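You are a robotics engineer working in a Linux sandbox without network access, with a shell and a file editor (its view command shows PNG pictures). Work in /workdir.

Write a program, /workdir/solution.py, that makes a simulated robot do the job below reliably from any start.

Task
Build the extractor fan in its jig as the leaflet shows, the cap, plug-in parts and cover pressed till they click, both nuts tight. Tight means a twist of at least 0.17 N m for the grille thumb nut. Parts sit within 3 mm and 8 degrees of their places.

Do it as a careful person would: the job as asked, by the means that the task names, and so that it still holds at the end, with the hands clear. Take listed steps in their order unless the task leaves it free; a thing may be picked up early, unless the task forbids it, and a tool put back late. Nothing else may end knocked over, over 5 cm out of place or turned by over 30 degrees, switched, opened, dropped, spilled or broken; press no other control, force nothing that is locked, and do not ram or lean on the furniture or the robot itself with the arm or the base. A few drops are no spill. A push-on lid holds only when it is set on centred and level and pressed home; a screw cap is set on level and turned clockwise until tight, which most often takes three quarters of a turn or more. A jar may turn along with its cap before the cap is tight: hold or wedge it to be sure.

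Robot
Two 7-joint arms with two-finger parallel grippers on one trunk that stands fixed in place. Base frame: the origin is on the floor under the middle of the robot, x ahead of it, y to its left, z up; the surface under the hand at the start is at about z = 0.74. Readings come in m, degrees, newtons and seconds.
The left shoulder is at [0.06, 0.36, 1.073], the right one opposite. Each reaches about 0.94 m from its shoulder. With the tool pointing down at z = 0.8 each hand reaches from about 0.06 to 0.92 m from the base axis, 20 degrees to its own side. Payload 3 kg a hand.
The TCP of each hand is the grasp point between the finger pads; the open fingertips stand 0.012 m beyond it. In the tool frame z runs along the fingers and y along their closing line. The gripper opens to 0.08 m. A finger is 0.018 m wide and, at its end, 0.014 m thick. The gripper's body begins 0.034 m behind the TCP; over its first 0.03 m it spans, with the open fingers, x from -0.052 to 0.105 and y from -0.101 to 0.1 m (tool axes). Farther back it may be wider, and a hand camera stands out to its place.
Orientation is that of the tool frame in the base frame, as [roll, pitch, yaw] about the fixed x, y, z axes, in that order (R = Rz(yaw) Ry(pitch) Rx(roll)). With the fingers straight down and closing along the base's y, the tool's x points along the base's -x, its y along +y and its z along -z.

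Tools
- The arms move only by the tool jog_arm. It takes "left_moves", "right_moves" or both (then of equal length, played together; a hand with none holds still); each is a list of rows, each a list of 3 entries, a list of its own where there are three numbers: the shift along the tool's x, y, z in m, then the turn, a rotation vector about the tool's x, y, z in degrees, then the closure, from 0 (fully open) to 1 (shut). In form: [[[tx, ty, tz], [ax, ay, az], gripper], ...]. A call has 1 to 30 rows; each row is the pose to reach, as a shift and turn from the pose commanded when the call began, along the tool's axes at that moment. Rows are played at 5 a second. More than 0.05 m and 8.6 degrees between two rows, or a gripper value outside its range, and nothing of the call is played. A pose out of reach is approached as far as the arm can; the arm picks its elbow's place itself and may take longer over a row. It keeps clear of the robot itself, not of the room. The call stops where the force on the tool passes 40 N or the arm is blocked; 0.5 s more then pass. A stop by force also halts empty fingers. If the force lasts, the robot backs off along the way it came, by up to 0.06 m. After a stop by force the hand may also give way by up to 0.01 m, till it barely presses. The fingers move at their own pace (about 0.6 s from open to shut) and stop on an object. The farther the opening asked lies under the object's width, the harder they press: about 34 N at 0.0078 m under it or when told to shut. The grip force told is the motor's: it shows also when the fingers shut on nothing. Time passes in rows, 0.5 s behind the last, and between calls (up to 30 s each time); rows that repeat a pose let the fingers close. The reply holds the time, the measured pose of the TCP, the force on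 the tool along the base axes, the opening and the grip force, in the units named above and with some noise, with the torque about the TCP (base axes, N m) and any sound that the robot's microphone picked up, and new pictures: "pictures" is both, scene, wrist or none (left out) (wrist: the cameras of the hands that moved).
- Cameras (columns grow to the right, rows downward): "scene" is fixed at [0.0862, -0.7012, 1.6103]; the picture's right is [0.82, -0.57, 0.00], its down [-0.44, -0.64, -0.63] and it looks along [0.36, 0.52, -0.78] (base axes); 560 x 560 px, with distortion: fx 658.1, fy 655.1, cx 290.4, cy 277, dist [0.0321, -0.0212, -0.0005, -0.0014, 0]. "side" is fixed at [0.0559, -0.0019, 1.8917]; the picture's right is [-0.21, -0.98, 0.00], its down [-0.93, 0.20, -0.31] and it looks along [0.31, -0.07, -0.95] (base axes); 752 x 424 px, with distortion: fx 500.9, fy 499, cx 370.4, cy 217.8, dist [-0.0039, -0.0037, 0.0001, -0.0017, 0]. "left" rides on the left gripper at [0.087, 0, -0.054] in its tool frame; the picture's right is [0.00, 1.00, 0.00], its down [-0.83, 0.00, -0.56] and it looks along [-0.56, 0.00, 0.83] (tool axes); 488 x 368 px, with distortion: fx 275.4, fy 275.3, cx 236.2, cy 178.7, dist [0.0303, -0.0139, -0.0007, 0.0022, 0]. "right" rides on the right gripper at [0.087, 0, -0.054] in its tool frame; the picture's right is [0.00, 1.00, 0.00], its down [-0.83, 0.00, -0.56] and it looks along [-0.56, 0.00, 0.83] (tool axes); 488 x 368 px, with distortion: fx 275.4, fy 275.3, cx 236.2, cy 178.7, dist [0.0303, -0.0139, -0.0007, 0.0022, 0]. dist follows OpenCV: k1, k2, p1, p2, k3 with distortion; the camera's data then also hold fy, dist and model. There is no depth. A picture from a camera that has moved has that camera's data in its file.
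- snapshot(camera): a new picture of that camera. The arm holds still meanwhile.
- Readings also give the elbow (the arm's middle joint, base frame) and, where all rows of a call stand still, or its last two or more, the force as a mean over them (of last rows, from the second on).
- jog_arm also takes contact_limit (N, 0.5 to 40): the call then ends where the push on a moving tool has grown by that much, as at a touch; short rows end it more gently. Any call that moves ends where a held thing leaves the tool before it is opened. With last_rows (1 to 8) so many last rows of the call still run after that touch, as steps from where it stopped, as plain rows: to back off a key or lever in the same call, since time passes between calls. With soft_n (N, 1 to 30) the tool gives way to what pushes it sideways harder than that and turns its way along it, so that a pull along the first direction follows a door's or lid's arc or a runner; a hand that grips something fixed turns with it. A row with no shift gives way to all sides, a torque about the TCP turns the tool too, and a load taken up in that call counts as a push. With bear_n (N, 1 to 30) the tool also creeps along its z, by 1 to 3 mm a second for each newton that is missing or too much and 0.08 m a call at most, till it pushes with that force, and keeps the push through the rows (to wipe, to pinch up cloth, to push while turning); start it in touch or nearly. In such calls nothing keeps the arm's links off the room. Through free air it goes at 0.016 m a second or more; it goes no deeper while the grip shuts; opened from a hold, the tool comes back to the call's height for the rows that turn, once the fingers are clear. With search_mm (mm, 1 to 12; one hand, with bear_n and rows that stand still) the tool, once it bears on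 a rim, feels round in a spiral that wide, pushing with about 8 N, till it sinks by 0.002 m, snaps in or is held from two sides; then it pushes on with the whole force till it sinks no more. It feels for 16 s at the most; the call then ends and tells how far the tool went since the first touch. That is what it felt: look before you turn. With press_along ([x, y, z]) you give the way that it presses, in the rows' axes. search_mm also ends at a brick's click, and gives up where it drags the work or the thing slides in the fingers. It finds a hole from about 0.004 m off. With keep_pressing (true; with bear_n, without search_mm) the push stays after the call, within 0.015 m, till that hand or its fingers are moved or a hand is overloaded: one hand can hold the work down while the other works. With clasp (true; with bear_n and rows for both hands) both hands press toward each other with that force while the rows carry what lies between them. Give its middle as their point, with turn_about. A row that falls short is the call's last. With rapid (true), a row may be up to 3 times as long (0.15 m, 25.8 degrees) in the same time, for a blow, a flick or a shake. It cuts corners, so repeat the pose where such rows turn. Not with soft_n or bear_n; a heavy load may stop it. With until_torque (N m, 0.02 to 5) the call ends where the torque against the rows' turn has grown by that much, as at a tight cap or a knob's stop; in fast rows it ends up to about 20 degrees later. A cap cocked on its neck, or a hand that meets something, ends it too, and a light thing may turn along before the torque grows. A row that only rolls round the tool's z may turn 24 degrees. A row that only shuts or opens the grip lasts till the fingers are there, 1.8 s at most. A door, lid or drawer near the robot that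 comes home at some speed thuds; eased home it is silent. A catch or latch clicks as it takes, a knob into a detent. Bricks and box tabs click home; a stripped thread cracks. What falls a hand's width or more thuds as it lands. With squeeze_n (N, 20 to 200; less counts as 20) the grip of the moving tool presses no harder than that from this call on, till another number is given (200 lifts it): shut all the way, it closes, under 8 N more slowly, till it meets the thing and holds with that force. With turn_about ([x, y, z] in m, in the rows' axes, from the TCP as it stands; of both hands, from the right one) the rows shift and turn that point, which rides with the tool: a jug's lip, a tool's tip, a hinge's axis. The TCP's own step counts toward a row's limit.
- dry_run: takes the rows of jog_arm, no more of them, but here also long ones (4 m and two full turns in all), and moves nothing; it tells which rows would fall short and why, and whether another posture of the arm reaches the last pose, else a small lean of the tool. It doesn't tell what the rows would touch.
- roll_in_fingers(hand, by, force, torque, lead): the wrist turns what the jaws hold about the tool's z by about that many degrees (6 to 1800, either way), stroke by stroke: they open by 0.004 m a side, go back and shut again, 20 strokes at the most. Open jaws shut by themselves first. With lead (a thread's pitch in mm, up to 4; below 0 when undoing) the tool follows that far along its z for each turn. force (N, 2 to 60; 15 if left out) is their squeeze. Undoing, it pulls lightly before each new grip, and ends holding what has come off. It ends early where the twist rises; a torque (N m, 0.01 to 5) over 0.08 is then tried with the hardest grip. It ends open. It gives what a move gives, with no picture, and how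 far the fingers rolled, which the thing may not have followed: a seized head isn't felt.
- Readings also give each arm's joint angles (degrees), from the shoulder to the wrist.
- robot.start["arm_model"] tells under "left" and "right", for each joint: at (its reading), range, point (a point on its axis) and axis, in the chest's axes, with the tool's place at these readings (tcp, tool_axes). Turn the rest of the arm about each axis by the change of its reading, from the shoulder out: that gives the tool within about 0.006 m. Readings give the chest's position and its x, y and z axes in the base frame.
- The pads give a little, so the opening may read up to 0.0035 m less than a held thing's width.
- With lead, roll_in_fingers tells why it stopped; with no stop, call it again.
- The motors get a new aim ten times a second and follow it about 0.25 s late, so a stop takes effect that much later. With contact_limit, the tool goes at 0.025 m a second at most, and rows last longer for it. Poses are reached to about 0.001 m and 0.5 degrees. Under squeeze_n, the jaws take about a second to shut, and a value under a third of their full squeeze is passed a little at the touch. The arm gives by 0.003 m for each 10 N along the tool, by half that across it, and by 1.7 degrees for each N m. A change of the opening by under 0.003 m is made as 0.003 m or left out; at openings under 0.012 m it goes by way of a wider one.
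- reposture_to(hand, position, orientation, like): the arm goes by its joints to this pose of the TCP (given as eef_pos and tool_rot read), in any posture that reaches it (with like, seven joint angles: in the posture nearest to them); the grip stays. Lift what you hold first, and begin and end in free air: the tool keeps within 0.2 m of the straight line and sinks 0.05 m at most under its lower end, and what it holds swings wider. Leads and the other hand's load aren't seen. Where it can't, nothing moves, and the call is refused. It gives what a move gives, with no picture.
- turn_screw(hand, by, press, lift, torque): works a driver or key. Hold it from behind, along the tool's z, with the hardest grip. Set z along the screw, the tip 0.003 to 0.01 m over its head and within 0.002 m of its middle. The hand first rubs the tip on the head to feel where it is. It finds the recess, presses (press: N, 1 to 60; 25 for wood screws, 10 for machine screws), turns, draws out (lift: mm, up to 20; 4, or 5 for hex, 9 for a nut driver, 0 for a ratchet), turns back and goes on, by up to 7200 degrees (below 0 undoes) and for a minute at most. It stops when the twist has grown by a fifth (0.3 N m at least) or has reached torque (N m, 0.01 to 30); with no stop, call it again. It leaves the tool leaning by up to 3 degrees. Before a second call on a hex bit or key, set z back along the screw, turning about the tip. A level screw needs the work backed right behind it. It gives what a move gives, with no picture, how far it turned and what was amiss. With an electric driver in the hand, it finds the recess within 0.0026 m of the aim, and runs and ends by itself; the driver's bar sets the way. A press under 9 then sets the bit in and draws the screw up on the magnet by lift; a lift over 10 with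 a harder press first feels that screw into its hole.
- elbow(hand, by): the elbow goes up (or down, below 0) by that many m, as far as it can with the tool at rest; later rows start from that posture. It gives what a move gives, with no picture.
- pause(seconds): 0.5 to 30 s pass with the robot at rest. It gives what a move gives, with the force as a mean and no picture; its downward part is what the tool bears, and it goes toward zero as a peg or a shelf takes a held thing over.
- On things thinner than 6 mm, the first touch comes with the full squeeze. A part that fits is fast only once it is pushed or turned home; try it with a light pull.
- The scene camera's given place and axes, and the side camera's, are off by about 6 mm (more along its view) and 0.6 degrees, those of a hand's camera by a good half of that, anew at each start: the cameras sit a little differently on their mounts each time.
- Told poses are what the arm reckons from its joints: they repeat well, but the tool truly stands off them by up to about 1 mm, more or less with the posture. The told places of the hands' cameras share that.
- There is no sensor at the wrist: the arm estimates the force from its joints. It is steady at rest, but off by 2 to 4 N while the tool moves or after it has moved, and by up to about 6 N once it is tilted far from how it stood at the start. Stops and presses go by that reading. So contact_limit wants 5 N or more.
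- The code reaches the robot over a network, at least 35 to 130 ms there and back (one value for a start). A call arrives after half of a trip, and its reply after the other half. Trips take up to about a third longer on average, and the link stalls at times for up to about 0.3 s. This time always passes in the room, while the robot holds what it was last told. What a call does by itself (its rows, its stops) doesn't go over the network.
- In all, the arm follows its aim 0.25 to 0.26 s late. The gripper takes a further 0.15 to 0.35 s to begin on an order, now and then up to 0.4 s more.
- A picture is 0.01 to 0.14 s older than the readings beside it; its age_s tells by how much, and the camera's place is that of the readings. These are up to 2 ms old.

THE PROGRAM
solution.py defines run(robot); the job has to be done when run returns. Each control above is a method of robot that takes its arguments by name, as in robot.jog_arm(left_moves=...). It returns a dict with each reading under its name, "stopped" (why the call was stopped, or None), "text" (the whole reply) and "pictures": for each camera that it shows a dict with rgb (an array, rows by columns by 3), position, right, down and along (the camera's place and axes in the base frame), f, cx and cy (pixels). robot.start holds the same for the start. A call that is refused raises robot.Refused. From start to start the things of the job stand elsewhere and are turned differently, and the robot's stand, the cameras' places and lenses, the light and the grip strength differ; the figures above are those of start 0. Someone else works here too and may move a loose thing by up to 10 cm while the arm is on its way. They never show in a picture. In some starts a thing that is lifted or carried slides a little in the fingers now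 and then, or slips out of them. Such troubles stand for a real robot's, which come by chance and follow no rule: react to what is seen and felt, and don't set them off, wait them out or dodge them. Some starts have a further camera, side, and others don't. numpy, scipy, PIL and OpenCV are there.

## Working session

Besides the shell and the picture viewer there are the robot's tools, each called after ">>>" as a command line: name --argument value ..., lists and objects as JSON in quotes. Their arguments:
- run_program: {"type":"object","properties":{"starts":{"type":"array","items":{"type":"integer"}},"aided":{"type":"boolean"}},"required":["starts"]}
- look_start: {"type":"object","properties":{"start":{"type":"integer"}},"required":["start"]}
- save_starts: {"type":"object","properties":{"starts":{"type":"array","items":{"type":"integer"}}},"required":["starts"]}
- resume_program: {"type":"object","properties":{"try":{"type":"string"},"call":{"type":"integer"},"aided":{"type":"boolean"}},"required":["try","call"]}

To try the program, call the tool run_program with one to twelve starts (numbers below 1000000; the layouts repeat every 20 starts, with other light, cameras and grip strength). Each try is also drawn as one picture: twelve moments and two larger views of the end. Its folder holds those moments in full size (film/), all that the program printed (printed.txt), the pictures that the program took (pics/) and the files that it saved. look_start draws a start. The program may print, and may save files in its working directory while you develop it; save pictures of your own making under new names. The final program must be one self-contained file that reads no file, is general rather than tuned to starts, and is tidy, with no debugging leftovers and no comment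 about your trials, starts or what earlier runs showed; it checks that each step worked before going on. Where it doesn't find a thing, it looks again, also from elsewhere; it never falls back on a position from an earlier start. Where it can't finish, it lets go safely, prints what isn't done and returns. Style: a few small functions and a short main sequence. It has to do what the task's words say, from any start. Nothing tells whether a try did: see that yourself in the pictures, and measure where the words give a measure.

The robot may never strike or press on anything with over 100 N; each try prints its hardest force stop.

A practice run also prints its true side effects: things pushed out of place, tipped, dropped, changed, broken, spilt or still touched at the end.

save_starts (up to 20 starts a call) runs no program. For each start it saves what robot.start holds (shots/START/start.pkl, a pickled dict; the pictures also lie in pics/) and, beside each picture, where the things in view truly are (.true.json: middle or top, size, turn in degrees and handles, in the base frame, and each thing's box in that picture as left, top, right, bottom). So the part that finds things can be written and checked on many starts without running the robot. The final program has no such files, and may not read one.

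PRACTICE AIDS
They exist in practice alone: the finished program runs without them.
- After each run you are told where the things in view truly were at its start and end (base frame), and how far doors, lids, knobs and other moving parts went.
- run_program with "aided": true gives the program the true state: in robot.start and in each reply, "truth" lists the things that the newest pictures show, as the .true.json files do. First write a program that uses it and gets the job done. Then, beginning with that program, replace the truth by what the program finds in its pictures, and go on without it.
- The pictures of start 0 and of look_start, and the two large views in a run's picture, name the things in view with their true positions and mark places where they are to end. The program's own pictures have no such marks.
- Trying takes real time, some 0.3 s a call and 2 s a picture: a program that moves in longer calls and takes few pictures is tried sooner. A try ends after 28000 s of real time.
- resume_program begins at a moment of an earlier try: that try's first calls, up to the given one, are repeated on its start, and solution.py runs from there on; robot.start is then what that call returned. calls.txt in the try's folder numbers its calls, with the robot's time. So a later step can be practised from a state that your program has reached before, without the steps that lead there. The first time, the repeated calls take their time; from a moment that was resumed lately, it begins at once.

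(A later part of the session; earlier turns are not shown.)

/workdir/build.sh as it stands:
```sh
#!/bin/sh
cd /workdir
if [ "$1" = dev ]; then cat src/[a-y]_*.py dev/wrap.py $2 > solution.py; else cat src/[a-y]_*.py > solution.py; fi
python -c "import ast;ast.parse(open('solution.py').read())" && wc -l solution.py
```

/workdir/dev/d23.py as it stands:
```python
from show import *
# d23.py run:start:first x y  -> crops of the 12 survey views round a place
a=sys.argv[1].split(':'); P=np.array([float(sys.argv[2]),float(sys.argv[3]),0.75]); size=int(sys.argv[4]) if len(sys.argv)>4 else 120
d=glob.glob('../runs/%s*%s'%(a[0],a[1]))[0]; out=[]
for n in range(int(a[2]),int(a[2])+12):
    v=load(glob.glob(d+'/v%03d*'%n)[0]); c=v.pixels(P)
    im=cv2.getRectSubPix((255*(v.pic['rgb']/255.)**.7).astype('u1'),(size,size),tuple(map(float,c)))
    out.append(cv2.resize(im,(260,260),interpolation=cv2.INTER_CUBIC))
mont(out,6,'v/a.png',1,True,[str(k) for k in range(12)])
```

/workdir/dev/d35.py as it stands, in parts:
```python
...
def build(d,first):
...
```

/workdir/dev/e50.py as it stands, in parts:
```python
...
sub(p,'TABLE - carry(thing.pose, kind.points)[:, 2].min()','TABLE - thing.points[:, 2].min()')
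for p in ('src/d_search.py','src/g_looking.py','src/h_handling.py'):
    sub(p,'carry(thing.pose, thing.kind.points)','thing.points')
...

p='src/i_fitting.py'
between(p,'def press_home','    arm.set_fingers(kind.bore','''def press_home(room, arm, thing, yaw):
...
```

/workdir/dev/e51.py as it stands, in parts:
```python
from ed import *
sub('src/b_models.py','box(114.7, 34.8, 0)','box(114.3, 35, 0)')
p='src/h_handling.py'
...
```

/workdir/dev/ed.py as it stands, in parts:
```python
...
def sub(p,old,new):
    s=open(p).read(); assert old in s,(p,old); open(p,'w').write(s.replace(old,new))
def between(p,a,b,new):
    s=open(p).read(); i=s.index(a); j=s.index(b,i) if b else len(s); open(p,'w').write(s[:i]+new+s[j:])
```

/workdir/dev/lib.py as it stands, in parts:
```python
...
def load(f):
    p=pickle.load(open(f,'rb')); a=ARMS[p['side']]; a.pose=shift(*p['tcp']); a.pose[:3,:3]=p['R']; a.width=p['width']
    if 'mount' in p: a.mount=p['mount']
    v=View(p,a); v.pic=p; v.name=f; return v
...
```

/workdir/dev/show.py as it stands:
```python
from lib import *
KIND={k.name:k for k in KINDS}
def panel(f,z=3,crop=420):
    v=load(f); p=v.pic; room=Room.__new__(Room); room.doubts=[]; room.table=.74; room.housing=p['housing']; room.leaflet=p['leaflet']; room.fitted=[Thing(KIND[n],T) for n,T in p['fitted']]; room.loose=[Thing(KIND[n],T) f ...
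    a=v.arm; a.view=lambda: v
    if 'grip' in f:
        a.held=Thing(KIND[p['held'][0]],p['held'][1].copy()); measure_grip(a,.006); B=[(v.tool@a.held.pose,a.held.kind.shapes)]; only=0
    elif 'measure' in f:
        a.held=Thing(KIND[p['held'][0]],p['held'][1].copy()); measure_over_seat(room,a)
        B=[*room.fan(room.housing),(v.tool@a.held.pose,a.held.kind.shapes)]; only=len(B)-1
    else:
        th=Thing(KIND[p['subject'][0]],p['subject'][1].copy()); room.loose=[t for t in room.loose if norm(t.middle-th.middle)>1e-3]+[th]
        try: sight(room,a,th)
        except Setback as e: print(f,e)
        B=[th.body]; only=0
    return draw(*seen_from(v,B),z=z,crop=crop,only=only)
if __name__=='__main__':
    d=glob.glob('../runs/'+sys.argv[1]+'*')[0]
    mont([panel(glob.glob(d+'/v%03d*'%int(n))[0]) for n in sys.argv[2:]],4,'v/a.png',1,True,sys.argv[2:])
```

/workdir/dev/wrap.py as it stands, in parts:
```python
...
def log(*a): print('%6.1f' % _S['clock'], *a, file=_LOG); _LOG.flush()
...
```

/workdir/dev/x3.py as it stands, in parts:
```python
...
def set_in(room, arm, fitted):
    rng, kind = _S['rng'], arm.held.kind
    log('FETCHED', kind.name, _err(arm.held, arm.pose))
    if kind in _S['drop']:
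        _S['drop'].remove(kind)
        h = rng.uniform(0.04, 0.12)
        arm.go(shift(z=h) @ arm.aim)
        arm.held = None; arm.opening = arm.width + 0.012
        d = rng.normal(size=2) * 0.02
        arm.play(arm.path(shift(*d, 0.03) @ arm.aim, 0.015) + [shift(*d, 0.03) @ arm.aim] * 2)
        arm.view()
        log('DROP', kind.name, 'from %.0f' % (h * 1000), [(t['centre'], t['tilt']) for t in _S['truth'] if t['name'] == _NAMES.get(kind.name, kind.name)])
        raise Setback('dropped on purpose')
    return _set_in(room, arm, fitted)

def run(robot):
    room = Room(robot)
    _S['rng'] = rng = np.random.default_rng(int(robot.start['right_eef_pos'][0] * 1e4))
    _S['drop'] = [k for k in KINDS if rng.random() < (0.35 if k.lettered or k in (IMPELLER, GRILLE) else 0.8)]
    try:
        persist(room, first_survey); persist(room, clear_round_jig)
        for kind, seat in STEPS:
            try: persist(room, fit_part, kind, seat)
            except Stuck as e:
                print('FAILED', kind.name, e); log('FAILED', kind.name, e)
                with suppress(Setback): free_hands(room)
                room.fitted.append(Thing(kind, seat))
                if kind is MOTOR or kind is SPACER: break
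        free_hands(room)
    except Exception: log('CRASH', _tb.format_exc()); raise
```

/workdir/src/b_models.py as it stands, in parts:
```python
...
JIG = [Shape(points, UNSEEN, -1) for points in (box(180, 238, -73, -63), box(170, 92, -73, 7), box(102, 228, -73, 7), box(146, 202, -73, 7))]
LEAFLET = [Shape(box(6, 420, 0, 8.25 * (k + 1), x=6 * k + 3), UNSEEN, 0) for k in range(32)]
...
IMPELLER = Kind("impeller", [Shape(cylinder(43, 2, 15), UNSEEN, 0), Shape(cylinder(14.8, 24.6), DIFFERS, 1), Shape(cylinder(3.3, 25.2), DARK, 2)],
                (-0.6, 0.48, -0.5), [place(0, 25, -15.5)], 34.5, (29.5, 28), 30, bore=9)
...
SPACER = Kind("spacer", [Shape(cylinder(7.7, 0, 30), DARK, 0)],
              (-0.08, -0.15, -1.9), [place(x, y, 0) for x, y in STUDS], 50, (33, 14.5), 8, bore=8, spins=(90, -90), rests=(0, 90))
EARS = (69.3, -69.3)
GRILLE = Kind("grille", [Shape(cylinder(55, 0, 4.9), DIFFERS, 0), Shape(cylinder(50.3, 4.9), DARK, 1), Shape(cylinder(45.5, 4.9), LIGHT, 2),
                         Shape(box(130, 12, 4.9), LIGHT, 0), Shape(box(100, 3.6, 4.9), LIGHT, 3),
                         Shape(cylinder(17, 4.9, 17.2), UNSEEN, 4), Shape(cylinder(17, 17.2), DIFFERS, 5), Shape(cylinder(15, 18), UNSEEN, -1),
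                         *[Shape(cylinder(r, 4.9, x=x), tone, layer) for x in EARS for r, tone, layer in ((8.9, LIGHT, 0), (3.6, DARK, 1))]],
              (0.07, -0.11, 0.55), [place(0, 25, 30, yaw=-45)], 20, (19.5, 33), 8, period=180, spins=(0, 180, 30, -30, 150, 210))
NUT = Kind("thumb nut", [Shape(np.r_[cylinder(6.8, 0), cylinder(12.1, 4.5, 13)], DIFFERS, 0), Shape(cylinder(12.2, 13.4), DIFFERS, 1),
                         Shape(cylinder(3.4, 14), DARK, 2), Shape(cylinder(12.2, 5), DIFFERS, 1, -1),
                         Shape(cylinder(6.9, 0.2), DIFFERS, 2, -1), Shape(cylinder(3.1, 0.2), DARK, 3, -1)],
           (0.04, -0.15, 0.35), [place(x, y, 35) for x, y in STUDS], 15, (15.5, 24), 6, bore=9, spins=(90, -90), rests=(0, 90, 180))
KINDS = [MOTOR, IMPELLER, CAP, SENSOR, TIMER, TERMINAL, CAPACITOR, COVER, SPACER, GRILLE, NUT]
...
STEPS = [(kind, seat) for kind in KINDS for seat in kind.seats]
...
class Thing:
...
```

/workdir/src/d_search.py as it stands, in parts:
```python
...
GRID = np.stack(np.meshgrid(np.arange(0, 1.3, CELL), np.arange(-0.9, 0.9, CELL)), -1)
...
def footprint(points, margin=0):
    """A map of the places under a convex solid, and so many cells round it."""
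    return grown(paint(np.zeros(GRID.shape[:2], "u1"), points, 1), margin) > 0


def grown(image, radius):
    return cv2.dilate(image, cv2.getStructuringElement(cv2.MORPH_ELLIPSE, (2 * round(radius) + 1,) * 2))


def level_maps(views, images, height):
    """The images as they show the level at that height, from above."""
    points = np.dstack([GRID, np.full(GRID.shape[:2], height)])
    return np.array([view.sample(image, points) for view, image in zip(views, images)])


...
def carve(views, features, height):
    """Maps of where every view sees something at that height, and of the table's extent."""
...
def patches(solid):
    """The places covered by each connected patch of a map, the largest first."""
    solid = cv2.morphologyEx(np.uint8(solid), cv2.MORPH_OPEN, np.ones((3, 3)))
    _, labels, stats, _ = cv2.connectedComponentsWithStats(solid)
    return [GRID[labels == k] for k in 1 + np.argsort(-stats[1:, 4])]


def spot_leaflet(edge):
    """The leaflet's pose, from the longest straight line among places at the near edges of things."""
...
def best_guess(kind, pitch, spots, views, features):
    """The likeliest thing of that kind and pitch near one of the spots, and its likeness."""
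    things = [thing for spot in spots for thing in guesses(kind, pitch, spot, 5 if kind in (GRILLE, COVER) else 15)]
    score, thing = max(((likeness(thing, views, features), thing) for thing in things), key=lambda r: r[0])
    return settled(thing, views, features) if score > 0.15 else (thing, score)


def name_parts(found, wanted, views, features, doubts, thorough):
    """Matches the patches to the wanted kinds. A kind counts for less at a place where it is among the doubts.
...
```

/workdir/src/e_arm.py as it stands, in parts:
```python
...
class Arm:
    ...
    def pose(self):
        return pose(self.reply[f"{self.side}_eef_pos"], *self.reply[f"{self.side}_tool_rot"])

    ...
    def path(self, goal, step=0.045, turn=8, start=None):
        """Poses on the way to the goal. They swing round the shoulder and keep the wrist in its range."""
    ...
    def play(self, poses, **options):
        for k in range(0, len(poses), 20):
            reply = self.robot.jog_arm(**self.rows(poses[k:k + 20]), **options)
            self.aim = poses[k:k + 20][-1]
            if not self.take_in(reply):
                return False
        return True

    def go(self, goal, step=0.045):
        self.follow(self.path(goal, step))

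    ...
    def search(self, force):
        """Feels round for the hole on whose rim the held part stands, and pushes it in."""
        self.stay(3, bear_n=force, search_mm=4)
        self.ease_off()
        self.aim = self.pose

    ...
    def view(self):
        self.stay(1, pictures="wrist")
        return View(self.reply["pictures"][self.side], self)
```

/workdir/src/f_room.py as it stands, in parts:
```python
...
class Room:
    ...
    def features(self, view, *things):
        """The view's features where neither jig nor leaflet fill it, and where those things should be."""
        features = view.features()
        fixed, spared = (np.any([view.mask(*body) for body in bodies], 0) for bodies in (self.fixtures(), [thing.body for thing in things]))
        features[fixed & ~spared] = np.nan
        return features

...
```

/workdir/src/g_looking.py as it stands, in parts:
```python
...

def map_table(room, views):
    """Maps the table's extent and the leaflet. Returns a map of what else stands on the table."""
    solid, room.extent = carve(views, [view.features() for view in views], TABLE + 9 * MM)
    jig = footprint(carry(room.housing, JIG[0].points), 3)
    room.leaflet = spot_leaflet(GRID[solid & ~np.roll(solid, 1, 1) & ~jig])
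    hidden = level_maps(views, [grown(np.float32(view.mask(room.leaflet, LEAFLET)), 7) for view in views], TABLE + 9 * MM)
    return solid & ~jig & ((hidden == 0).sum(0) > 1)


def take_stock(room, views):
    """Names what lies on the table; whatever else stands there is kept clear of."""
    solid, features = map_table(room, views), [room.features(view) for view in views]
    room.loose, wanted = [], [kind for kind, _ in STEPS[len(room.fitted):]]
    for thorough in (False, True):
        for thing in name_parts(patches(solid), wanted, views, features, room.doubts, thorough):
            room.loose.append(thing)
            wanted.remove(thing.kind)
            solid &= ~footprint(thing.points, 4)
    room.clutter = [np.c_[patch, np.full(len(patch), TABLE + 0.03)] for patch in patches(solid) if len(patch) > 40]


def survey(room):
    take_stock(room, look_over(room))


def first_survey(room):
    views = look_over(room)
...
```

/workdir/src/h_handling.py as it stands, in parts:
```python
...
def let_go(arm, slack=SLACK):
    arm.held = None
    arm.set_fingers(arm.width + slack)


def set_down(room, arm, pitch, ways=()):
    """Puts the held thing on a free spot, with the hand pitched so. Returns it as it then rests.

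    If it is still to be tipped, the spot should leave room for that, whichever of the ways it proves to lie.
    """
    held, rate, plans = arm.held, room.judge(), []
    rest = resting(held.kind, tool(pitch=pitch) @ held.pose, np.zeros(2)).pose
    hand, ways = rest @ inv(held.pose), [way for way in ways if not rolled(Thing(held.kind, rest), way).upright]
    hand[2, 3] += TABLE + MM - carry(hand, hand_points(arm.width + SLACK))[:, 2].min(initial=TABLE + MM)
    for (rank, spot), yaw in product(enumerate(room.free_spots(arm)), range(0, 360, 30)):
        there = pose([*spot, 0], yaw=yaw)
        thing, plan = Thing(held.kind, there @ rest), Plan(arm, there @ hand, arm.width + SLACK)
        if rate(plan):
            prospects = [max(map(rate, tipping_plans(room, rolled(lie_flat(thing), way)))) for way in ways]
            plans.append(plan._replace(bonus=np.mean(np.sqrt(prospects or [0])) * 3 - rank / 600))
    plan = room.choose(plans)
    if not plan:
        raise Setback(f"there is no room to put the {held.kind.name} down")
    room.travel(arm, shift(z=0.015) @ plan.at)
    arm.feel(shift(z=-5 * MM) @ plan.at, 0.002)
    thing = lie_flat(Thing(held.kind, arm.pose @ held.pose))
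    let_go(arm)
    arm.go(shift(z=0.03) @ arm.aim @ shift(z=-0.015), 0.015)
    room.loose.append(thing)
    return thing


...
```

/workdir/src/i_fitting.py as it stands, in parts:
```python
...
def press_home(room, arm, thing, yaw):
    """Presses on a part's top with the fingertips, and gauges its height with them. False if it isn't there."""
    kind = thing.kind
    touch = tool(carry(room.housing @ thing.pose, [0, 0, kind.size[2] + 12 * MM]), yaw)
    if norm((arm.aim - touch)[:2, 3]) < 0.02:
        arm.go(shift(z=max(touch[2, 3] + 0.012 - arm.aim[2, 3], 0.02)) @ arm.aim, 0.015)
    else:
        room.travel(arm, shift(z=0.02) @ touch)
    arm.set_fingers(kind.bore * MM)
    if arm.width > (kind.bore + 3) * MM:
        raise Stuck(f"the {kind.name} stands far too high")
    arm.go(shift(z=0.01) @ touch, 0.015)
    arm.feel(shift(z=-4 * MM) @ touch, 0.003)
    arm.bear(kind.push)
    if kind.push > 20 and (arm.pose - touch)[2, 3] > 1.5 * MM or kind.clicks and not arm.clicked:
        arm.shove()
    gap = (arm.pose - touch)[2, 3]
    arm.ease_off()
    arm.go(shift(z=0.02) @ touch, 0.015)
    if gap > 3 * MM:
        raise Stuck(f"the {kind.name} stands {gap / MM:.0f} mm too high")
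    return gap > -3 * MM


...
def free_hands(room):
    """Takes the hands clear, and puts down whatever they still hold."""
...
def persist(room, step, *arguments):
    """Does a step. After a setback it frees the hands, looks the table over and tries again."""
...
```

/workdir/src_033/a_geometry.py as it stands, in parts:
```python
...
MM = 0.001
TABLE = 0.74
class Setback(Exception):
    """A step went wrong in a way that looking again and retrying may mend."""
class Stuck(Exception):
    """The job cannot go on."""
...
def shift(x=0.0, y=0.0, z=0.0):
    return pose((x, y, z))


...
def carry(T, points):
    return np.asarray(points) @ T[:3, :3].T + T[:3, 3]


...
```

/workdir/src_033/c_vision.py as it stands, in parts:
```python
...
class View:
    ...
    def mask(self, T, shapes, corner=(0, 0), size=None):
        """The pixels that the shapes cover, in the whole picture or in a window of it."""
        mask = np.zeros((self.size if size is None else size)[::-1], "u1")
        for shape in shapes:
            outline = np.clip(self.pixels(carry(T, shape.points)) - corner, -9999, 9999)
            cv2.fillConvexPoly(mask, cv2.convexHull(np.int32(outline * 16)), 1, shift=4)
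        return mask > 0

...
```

```bash
cd /workdir; grep -n -B22 "SETBACK Stuck" runs/037_start175/log.txt | cut -c1-290; grep -B8 -A1 "missed the terminal" runs/037_start175/log.txt | cut -c1-250
```

```text
586- 852.6    . l feel<take<fetch              [ 412.  -313.9  773.6] [180.0, 0.0, 59.9] w25.0 F [-1.1, 1.4, 2.7] miss [ 0.1 -0.1  0.6] q [ 61  62   2  66  -2  53 -57] 
587- 854.2    . l stay<set_fingers<take        [ 412.  -313.9  773.5] [-179.9, 0.0, 59.9] w14.7 F [-1.0, 1.1, 2.8] miss [ 0.1 -0.1  0.5] q [ 61  62   2  66  -2  53 -57] 
588- 855.0    . l stay<view<measure_grip       [ 412.  -313.9  773.5] [-179.9, 0.0, 59.9] w14.7 F [-1.1, 1.3, 2.7] miss [ 0.1 -0.1  0.5] q [ 61  62   2  66  -2  53 -57] 
589- 855.0 GRIP v085 spacer [-0.69  0.09  0.  ] hit 0.82 err [ 0.7 -0.5 -0. ] yaw 23.0 tilt 1
590- 856.5    . l follow<go<route              [ 411.6 -313.7  917. ] [-179.9, -0.1, 59.9] w14.7 F [-1.1, -0.3, 0.7] miss [-0.3  0.1  0.5] q [ 62  49   1  68  -1  64 -57] 
591- 859.3    . l follow<route<set_in          [497.4  26.4 915.9] [-179.6, 0.0, 89.8] w14.6 F [-0.6, 0.8, 1.4] miss [ 0.2  0.8 -0.6] q [ 46  13  -9 127   4  41 -55] 
592- 860.1    . l follow<go<route              [497.3  25.4 908.2] [-179.6, 0.0, 89.7] w14.6 F [0.3, -0.4, 2.1] miss [ 0.1 -0.2 -0.3] q [ 46  14  -9 127   4  40 -56] 
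593- 860.9    . l stay<view<measure_over_seat  [497.2  25.4 908.4] [-179.6, 0.0, 89.7] w14.6 F [0.3, -0.5, 2.1] miss [-0.  -0.1 -0. ] q [ 46  14  -9 127   4  40 -56] 
594- 860.9 HAND v086 spacer housing [ 0.44 -0.39  0.   -0.1 ] held [ 0.    0.25 -0.25  0.    0.    0.  ] hits 1.0 0.97 err [ 0.4 -0.2  0.2] yaw 53.0 tilt 1
595- 862.0    . l follow<go<set_in             [497.2  25.6 900.6] [-179.6, 0.0, 89.7] w14.6 F [-0.6, 0.4, 3.2] miss [-0.3  0.3 -0.6] q [ 46  15  -8 127   4  39 -56] 
596- 866.8    . l feel<set_in                  [497.6  24.8 846. ] [-180.0, -0.2, 89.7] w14.6 F [-0.9, 0.5, 1.9] miss [ 0.1 -0.5  3.8] q [ 45  22  -7 127   5  32 -56] stopped in row 20 (left hand): the force on the tool changed by as much as was asked; the commanded pose now lies on the ro
597- 869.0    . l stay<bear<set_in             [497.6  24.8 845.9] [179.9, -0.1, 89.7] w14.6 F [-2.4, 1.9, 6.2] miss [ 0.1 -0.5 -0.1] q [ 45  22  -7 127   5  32 -56] 
598- 871.2    . l stay<ease_off<set_in         [497.5  24.9 847.7] [-180.0, -0.2, 89.7] w14.6 F [-0.7, 0.6, 2.0] miss [-0.  -0.4  1.7] q [ 45  21  -7 127   5  32 -56] 
599- 872.9    . l stay<set_fingers<let_go      [497.5  24.9 847.7] [-180.0, -0.2, 89.7] w22.6 F [-0.9, 0.6, 1.9] miss [-0.  -0.4  0. ] q [ 45  21  -7 127   5  32 -56] 
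600- 873.9    . l follow<go<press_home         [497.4  25.2 868.1] [-180.0, -0.2, 89.7] w22.6 F [0.1, 0.0, 1.2] miss [-0.1 -0.1  0.4] q [ 45  19  -7 127   4  34 -56] 
601- 875.5    . l stay<set_fingers<press_home  [497.3  25.2 868.4] [-180.0, -0.2, 89.7] w7.2 F [0.1, 0.0, 0.9] miss [-0.2 -0.1  0.6] q [ 45  19  -7 127   4  34 -56] 
602- 876.3    . l follow<go<press_home         [497.5  24.9 865. ] [-180.0, -0.2, 89.7] w7.2 F [-0.7, 1.4, 1.9] miss [-0.3  0.3  0. ] q [ 45  19  -7 127   4  34 -56] 
603- 877.9    . l feel<press_home<press_home   [497.9  24.4 858. ] [179.9, 0.2, 89.7] w7.2 F [-1.4, 2.5, 3.5] miss [ 0.1 -0.2  7. ] q [ 44  20  -7 127   4  33 -56] stopped in row 5 (left hand): the force on the tool changed by as much as was asked; the commanded pose now lies on the row's 
604- 880.1    . l stay<bear<press_home         [498.1  24.3 858. ] [179.8, 0.3, 89.7] w7.5 F [-2.6, 3.3, 7.7] miss [ 0.3 -0.3  0. ] q [ 44  20  -7 127   4  33 -56] 
605- 882.3    . l stay<ease_off<press_home     [497.6  24.5 861. ] [179.8, 0.3, 89.7] w7.2 F [-1.4, 1.8, 2.2] miss [-0.2 -0.1  3. ] q [ 44  20  -7 127   4  33 -56] 
606- 883.1    . l follow<go<press_home         [497.5  24.6 875. ] [179.8, 0.2, 89.7] w7.2 F [-2.2, 1.0, 0.4] miss [-0.3 -0.   0. ] q [ 44  18  -7 127   4  35 -56] 
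607- 883.1 HOME spacer clicked False
608: 883.1 SETBACK Stuck the spacer stands 3 mm too high
 510.1    . l follow<route<approach        [518.  299.  802.4] [-180.0, 30.0, -179.4] w36.4 F [1.0, -0.4, 2.0] miss [-0.4 -0.3  0.9] q [  3  26  11 155  21 -32  -9] 
 510.9    . l stay<view<sight              [518.2 298.8 801.9] [-179.9, 30.1, -179.5] w36.4 F [0.0, 0.6, 1.0] miss [-0.1 -0.4  0.2] q [  3  26  11 155  21 -32  -9] 
 510.9 SIGHT v053 terminal block like 0.88 n 1 hits [0.67 0.67] up -0 moved [-0.49  0.34] err [-0.1  0.7  0. ] yaw -90.0 tilt 90
 510.9 LETTER v053 terminal block up -0 5.694
 512.0    . l follow<go<take               [518.4 298.8 784.9] [-179.9, 29.8, -179.9] w36.4 F [-1.0, 0.0, 1.8] miss [ 0.5 -0.8  3.4] q [ 26  30 -16 155  -2 -33  16] left hand out of reach, approached as far as the arm can: row 1 (row 1: joint 6 at it
 513.0    . l feel<take<fetch              [518.1 299.  781.5] [179.7, 29.7, -179.8] w36.4 F [-0.3, -0.2, 1.4] miss [ 0.2 -0.6 25. ] q [ 22  30 -11 154   3 -33  11] left hand out of reach, approached as far as the arm can: row 2 (row 2: joint 6 at it
 514.6    . l stay<set_fingers<take        [518.1 299.1 781.5] [179.7, 29.7, -179.8] w0.0 F [-0.3, -0.3, 1.2] miss [ 0.2 -0.5 25. ] q [ 22  30 -11 154   3 -33  11] 
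 516.2    . l stay<set_fingers<take        [518.2 299.1 781.5] [179.7, 29.7, -179.8] w36.0 F [-0.3, -0.3, 1.4] miss [ 0.3 -0.5 25. ] q [ 22  30 -11 154   3 -33  11] 
 516.2 SETBACK Setback the fingers missed the terminal block
 517.0    . l follow<go<route              [518.8 299.1 824.2] [179.7, 29.7, -179.8] w36.0 F [0.4, -0.1, 0.5] miss [ 0.9 -0.5 24.3] q [ 24  21 -13 158   5 -27   8] 
```

```bash
cd /workdir && grep -A400 "thumb nut slipped" runs/037_start174/log.txt | grep -E "STOCK|SETBACK" | cut -c1-200 | head -8; grep -B3 "thumb nut slipped" runs/037_start174/log.txt | cut -c1-200; ls runs/037_start174 | grep -E "^v" | sed -n '100,125p' | tr '\n' ' '; cat dev/d39.py dev/d35.py
```

```text
1214.9 SETBACK Setback the thumb nut slipped out of the fingers
1269.8 STOCK 0 clutter [] []
1269.8 SETBACK Setback the thumb nut was not found
1335.2 STOCK 0 clutter [] []
1335.2 SETBACK Setback the thumb nut was not found
1397.6 STOCK 0 clutter [] []
1397.6 SETBACK Setback the thumb nut was not found
1464.3 STOCK 0 clutter [] []
1211.9 PLAN set_down 567 right [ 528.02 -208.    757.67] twist 27 pitch -30 ease 1.00 bonus 0.00 
1213.7    . r follow<go<route              [529.8 -96.5 853. ] [179.8, 30.0, -90.3] w23.9 F [-0.8, -0.2, 1.2] miss [-0.6 -0.1 -0.2] q [ -13   23   40  135   42   20 -106] 
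1214.9    . r follow<route<set_down        [ 527.7 -208.5  853.6] [179.8, 30.1, -90.3] w0.0 F [-1.7, 0.7, 1.3] miss [-0.3 -0.5  0.4] q [ -26   17   39  140   44   27 -118] heard: thud | stopped in row
1214.9 SETBACK Setback the thumb nut slipped out of the fingers
v100_measure_over_seat.pkl v101_sight.pkl v102_measure_grip.pkl v103_measure_over_seat.pkl v104_measure_over_seat.pkl v105_sight.pkl v106_measure_grip.pkl v107_sight.pkl v108_measure_grip.pkl v109_measure_over_seat.pkl v110_sight.pkl v111_measure_grip.pkl v112_look_over.pkl v113_look_over.pkl v114_look_over.pkl v115_look_over.pkl v116_look_over.pkl v117_look_over.pkl v118_look_over.pkl v119_look_over.pkl v120_look_over.pkl v121_look_over.pkl v122_look_over.pkl v123_look_over.pkl v124_look_over.pkl v125_look_over.pkl from d35 import *
a=sys.argv[1].split(':'); d=glob.glob('../runs/%s*%s'%(a[0],a[1]))[0]
room,V=build(d,int(a[2])); G=take_stock.__globals__; bg=G['best_guess']
def spy(kind,pitch,spots,v,f):
    t,s=bg(kind,pitch,spots,v,f)
    if kind.name==sys.argv[2] or s>0.45 and len(sys.argv)>3: print(kind.name,pitch,len(spots),t.middle[:2].round(3),round(s,2))
    return t,s
G['best_guess']=spy; take_stock(room,V)
print([(t.kind.name,t.middle[:2].round(3).tolist()) for t in room.loose]); print(room.leaflet[:3,3],room.housing[:3,3])
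solid,ext=carve(V,[v.features() for v in V],TABLE+9*MM); im=np.dstack([solid*90+ext*40]*3).astype('u1')
for k,p in enumerate(patches(map_table(room,V))):
    c=cells(p).round().astype(int); im[c[:,1],c[:,0]]=np.random.RandomState(k).randint(120,255,3)
mont([im],1,'v/a.png',1,True,['map'])
from show import *
# d35.py run:start:first [x y] -> solid map + patches of a survey
start=pickle.load(open('../shots/0/start.pkl','rb'))
def build(d,first):
    F=sorted(glob.glob(d+'/v*_look_over.pkl')); F2=[f for f in F if first<=int(f.split('/v')[-1][:3])<first+12]
    nxt=sorted(glob.glob(d+'/v%03d*'%max(first+12,25))) or [F2[-1]]
    p=pickle.load(open(nxt[0],'rb')); room=Room(types.SimpleNamespace(start=start)); room.housing=p['housing']
    room.fitted=[Thing(KIND[n],T) for n,T in pickle.load(open(F2[0],'rb'))['fitted']]
    V=[load(f) for f in F2]
    if first==1:
        for f in sorted(glob.glob(d+'/v*'))[24:60]: load(f)
    return room,V
if __name__=='__main__':
    out=[]
    for arg in sys.argv[3:]:
        a=arg.split(':'); d=glob.glob('../runs/%s*%s'%(a[0],a[1]))[0]
        room,V=build(d,int(a[2]))
        solid,ext=carve(V,[v.features() for v in V],TABLE+9*MM)
        im=np.dstack([solid*90]*3).astype('u1')
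        found=patches(map_table(room,V))
        for k,p in enumerate(found):
            c=cells(p).round().astype(int); im[c[:,1],c[:,0]]=np.random.RandomState(k).randint(120,255,3)
        take_stock(room,V)
        print(len(room.loose),[ (c.mean(0)[:2].round(3).tolist(),len(c)) for c in room.clutter])
        c=cells([float(sys.argv[1]),float(sys.argv[2])])
        out.append(cv2.resize(cv2.getRectSubPix(im,(160,160),tuple(map(float,c.round()))),None,fx=3,fy=3,interpolation=cv2.INTER_NEAREST))
    mont(out,3,'v/a.png',1,True,sys.argv[3:])
```

```bash
cd /workdir/dev && export OMP_NUM_THREADS=1 && python d39.py 037:174:112 "thumb nut" && cp v/a.png v/b.png && python d23.py 037:174:112 0.543 -0.196 60
```

```text
[]
[ 0.78 -0.02  0.74] [0.55 0.05 0.81]
```

View /workdir/dev/v/a.png

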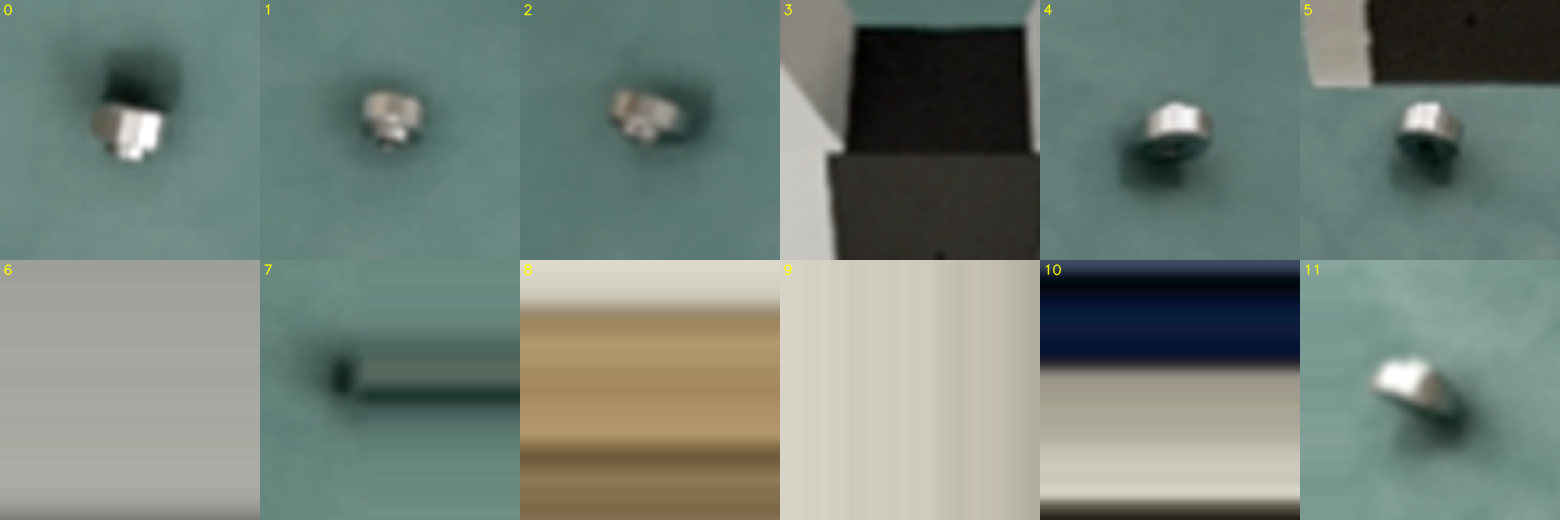

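```bash
cd /workdir && cat > dev/d46.py <<'EOF'
import sys,glob,re,collections,numpy as np
TOP={'motor':19,'impeller':9.7,'shaft cap':24,'damp sensor':24,'timer module':24,'terminal block':24,'capacitor':27.4,'wiring cover':32,'spacer':30,'grille':48,'thumb nut':49}
Y=collections.defaultdict(list)
for a in sys.argv[1:]:
  for f in sorted(glob.glob('runs/%s*/log.txt'%a)):
    z=None
    for l in open(f):
        m=re.search(r'\. [lr] (stay<bear<press_home|shove<press_home)\S* +\[(.*?)\] \[.*?\] w(\S+)',l)
        if m: z=float(m.group(2).split()[2]); w=float(m.group(3))
        m=re.search(r'HOME (.*) clicked',l)
        if m and z: Y[m.group(1)].append((z-813-12-TOP[m.group(1)],w)); z=None
for k,v in Y.items():
    v=np.array(v); g=np.sort(v[:,0]); print('%-15s'%k,len(v),g[:3].round(1),np.median(g).round(1),g[-5:].round(1),'w',np.percentile(v[:,1],[0,50,100]))
EOF
python dev/d46.py 030 031 033 037; cd dev; cat > d47.py <<'EOF'
from d35 import *
d=glob.glob('../runs/037*174')[0]
for first in (112,124,136,148):
    room,V=build(d,first); map_table(room,V); F=[room.features(v) for v in V]; F0=[v.features() for v in V]
    P=np.array([.543,-.196]); out=[]
    for h in (9,14,17,19,21,23):
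        s,_=carve(V,F0,TABLE+h*MM); out.append((h,[len(p) for p in patches(s) if norm(p.mean(0)-P)<.02],int((s&(norm(GRID-P,axis=2)<.02)).sum())))
    print(first,out,[round(best_guess(NUT,p,[P],V,F)[1],2) for p in (0,90,180)])
EOF
OMP_NUM_THREADS=1 python d47.py
```

```text
motor           48 [-0.8 -0.5 -0.4] 0.0 [0.5 0.5 0.6 0.6 0.9] w [0. 0. 0.]
impeller        48 [-0.6 -0.4 -0.4] 0.2 [0.5 0.5 0.6 0.6 0.7] w [ 7.9  8.8 10.2]
shaft cap       46 [-0.5 -0.5 -0.5] 0.3 [0.8 0.9 1.  1.1 1.3] w [0. 0. 0.]
damp sensor     45 [-0.5 -0.4 -0.3] 0.0 [0.3 0.4 0.4 0.4 0.8] w [0. 0. 0.]
timer module    45 [-0.8 -0.8 -0.7] -0.1 [0.3 0.4 0.5 0.5 0.6] w [0. 0. 0.]
terminal block  45 [-1.1 -0.9 -0.5] -0.2 [0.5 0.5 0.6 0.7 0.8] w [0. 0. 0.]
capacitor       44 [-1.3 -1.  -0.9] -0.5 [-0.2 -0.1 -0.   0.1  0.2] w [0. 0. 0.]
wiring cover    42 [-0.6 -0.5 -0.4] -0.2 [0.2 0.2 0.4 0.5 0.7] w [0. 0. 0.]
spacer          84 [-0.7 -0.7 -0.6] 0.1 [0.7 0.7 0.9 1.  3. ] w [7.   8.25 9.1 ]
grille          41 [-0.7 -0.7 -0.5] 0.0 [0.3 0.3 0.4 0.5 0.8] w [0. 0. 0.]
thumb nut       81 [-0.8 -0.7 -0.6] 0.0 [0.7 0.8 0.9 0.9 1.2] w [ 8.6  9.4 10.3]
112 [(9, [9], 25), (14, [37], 40), (17, [41], 47), (19, [51], 53), (21, [47], 52), (23, [42], 45)] [np.float64(0.49), np.float64(0.6), np.float64(0.44)]
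124 [(9, [9], 20), (14, [30], 34), (17, [41], 46), (19, [45], 47), (21, [41], 44), (23, [36], 38)] [np.float64(0.51), np.float64(0.57), np.float64(0.45)]
136 [(9, [9], 26), (14, [34], 35), (17, [40], 48), (19, [50], 52), (21, [45], 49), (23, [38], 39)] [np.float64(0.51), np.float64(0.6), np.float64(0.45)]
148 [(9, [9], 12), (14, [29], 35), (17, [41], 44), (19, [47], 49), (21, [40], 42), (23, [36], 37)] [np.float64(0.5), np.float64(0.58), np.float64(0.44)]
```

```bash
cd /workdir/dev && cat > e52.py <<'EOF'
from ed import *
p='src/g_looking.py'
between(p,'def map_table','def survey','''def map_table(room, views):
    """Maps the table's extent and the leaflet. Returns maps of what else stands on the table, low down and higher up."""
    features = [view.features() for view in views]
    (low, room.extent), (high, _) = (carve(views, features, TABLE + height * MM) for height in (9, 19))
    jig = footprint(carry(room.housing, JIG[0].points), 3)
    room.leaflet = spot_leaflet(GRID[low & ~np.roll(low, 1, 1) & ~jig])
    hidden = level_maps(views, [grown(np.float32(view.mask(room.leaflet, LEAFLET)), 7) for view in views], TABLE + 9 * MM)
    return np.array([low, high]) & ~jig & ((hidden == 0).sum(0) > 1)


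def take_stock(room, views):
    """Names what lies on the table; whatever else stands there is kept clear of.

    A bright face that mirrors the table leaves a gap low down, so the thorough search takes in the higher map.
    """
    maps, features = map_table(room, views), [room.features(view) for view in views]
    room.loose, wanted = [], [kind for kind, _ in STEPS[len(room.fitted):]]
    for thorough in (False, True):
        for thing in name_parts(patches(maps.any(0) if thorough else maps[0]), wanted, views, features, room.doubts, thorough):
            room.loose.append(thing)
            wanted.remove(thing.kind)
            maps &= ~footprint(thing.points, 4)
    room.clutter = [np.c_[patch, np.full(len(patch), TABLE + 0.03)] for patch in patches(maps[0]) if len(patch) > 40]


''')
sub('src/b_models.py','(33, 14.5), 8, bore=8,','(33, 14.5), 8, bore=10.5,')
p='src/i_fitting.py'
sub(p,'''        raise Stuck(f"the {kind.name} stands far too high")''','''        let_go(arm)
        raise Stuck(f"the {kind.name} stands far too high")''')
sub(p,'raise Stuck(f"the {kind.name} stands {gap','raise Setback(f"the {kind.name} stands {gap')
EOF
python e52.py; sed -i 's/patches(map_table(room,V))/patches(map_table(room,V)[0])/' d35.py d39.py
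cat > mkx.py <<'EOF'
# mkx.py run start view steps -> x8.py: resume with the state of that pickled view
import sys,glob,pickle,numpy as np
d=glob.glob('/workdir/runs/%s_start%s'%(sys.argv[1],sys.argv[2]))[0]; n=int(sys.argv[3])
P=[pickle.load(open(f,'rb')) for f in sorted(glob.glob(d+'/v*.pkl'))[:n]]; p=P[-1]
M={q['side']:q['mount'].tolist() for q in P}
open('/workdir/dev/x8.py','w').write('''

def run(robot):
    room = Room(robot); K = {k.name: k for k in KINDS}
    room.housing, room.leaflet = np.array(%r), np.array(%r)
    room.fitted = [Thing(K[n], np.array(T)) for n, T in %r]
    for arm in room.arms: arm.mount = np.array(%r[arm.side])
    try:
        survey(room)
        for kind, seat in STEPS[len(room.fitted):][:%s]: persist(room, fit_part, kind, seat)
        free_hands(room)
    except Exception: log('CRASH', _tb.format_exc()); raise
'''%(p['housing'].tolist(),p['leaflet'].tolist(),[(n,T.tolist()) for n,T in p['fitted']],M,sys.argv[4]))
EOF
python mkx.py 037 174 123 1; OMP_NUM_THREADS=1 python d39.py 037:174:112 "thumb nut"; cd ..; ./build.sh dev dev/x8.py; awk '$2>1266 && $2<1272' runs/037_start174/calls.txt
```

```text
thumb nut 0 3 [ 0.55 -0.2 ] 0.49
thumb nut 90 3 [ 0.55 -0.2 ] 0.6
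[('thumb nut', [0.547, -0.195])]
[ 0.78 -0.02  0.74] [0.55 0.05 0.81]
1520 solution.py
641 1266.3 s jog_arm
642 1267.1 s jog_arm
643 1269.1 s jog_arm
644 1269.8 s jog_arm
```

>>> resume_program --try "037_start174" --call 644 --aided true

```text
start 174: the program ran to its end; ended at 1593 s after 82 calls; force stops 0; side effects: none; picture: runs/038_start174/film.png
truly, at the start (base frame, m): fan motor middle [0.372, 0.18, 0.775], turned 127.0 degrees; fan impeller middle [0.398, 0.35, 0.753], turned 102.0 degrees; capacitor middle [0.612, -0.147, 0.753], turned -6.0 degrees; grille spacer middle [0.75, -0.123, 0.755], turned -168.0 degrees; grille spacer middle [0.589, -0.256, 0.755], turned 162.0 degrees; fan grille middle [0.529, 0.279, 0.749], turned 2.0 degrees; shaft cap middle [0.4, 0.104, 0.747], turned 36.0 degrees; timer module middle [0.685, 0.014, 0.748], turned -68.0 degrees; damp sensor middle [0.743, 0.036, 0.748], turned -84.0 degrees; terminal block middle [0.537, -0.265, 0.747], turned -163.0 degrees; wiring cover middle [0.397, -0.316, 0.756], turned -36.0 degrees; grille thumb nut middle [0.53, -0.092, 0.747], turned 106.0 degrees; grille thumb nut middle [0.605, -0.105, 0.747], turned -120.0 degrees; fan housing middle [0.545, 0.05, 0.807], turned -90.0 degrees; extractor fan leaflet middle [0.88, -0.017, 0.873], turned -87.0 degrees
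truly, at the end (base frame, m): fan motor middle [0.546, 0.075, 0.797], turned 112.0 degrees; fan impeller middle [0.546, 0.075, 0.81], turned 74.0 degrees; capacitor middle [0.559, -0.019, 0.826], turned 54.0 degrees; grille spacer middle [0.594, 0.026, 0.828], turned -90.0 degrees; grille spacer middle [0.497, 0.124, 0.828], turned -169.0 degrees; fan grille middle [0.545, 0.075, 0.852], turned -90.0 degrees; shaft cap middle [0.546, 0.075, 0.83], turned 21.0 degrees; timer module middle [0.499, -0.019, 0.825], turned 89.0 degrees; damp sensor middle [0.528, -0.019, 0.825], turned 91.0 degrees; terminal block middle [0.589, -0.02, 0.825], turned -89.0 degrees; wiring cover middle [0.544, -0.019, 0.829], turned 90.0 degrees; grille thumb nut middle [0.496, 0.124, 0.855], turned -16.0 degrees; grille thumb nut middle [0.594, 0.025, 0.855], turned -114.0 degrees
```

```bash
cd /workdir && grep -vE "^ *[0-9.]+    \." runs/038_start174/log.txt | cut -c1-200; grep -B2 -A3 -E "thumb nut.*(slipped)" runs/037_start174/log.txt | head -0; grep -E "PART thumb|PLAN|SIGHT" runs/037_start174/log.txt | tail -9 | cut -c1-160
```

```text
1336.6 STOCK 1 clutter [] [('thumb nut', 0.547, -0.196, 1)]
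1336.6 PART thumb nut
1347.6 PLAN fetch 96 right [ 547.18 -196.16  755.5 ] twist -4 pitch -0 ease 1.00 bonus -0.00 then ease 1.00 twist -3
1352.0 SIGHT v013 thumb nut like 0.59 n 15 hits [0.35 0.41] up 0 moved [-1.91  1.05] err [ 2.3  0.9 -0.8] yaw 80.0 tilt 90
1352.0 PLAN fetch 2 right [ 554.59 -196.98  757.2 ] twist 105 pitch -30 ease 1.00 bonus 0.00 
1358.7 SIGHT v014 thumb nut like -0.11 n 15 hits [0.79 0.18] up 0 moved [-3.07 -0.87] err [-0.8  0.  -0.8] yaw 80.0 tilt 90
1365.2 GRIP v015 thumb nut [-0.9  -0.13  0.  ] hit 0.49 err [-1.5 -0.8  0.6] yaw 80.0 tilt 90
1365.2 PLAN set_down 381 right [ 548.77 -226.29  759.04] twist 90 pitch 52 ease 1.00 bonus -0.01 
1375.8 PLAN fetch 96 right [ 551.21 -227.71  755.5 ] twist -0 pitch -0 ease 1.00 bonus -0.00 then ease 1.00 twist -3
1382.0 SIGHT v016 thumb nut like 0.69 n 15 hits [0.98 0.98] up 1 moved [-0.05 -0.42] err [ 0.2 -1.1  0. ] yaw 127.0 tilt 0
1388.3 GRIP v017 thumb nut [ 0.28 -0.04  0.  ] hit 0.84 err [ 1.1 -1.4  0. ] yaw 127.0 tilt 0
1394.2 HAND v018 thumb nut housing [ 0.43 -0.31  0.   -0.13] held [ 0.    0.05 -0.25  0.    0.    0.  ] hits 1.0 0.93 err [ 0.6 -0.8  0.5] yaw 158.0 tilt 0
1586.2 HOME thumb nut clicked False
1269.8 PART thumb nut
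1335.2 PART thumb nut
1397.6 PART thumb nut
1464.3 PART thumb nut
1529.4 PART thumb nut
1593.2 PART thumb nut
1657.7 PART thumb nut
1723.9 PART thumb nut
1784.6 PART thumb nut
```

```bash
cd /workdir && python - <<'EOF'
s=open('dev/x3.py').read()
s=s.replace("h = rng.uniform(0.04, 0.12)\n        arm.go(shift(z=h) @ arm.aim)","h = rng.uniform(0.09, 0.13)\n        arm.go(shift(z=h) @ arm.aim)\n        arm.play(arm.path(arm.aim @ pose(pitch=rng.uniform(0, 20), roll=rng.uniform(-12, 12))))")
s=s.replace("0.35 if k.lettered or k in (IMPELLER, GRILLE) else 0.8","0.35 if k.lettered else 0.7")
open('dev/x3.py','w').write(s)
EOF
./build.sh dev dev/x3.py
```

```text
1543 solution.py
```

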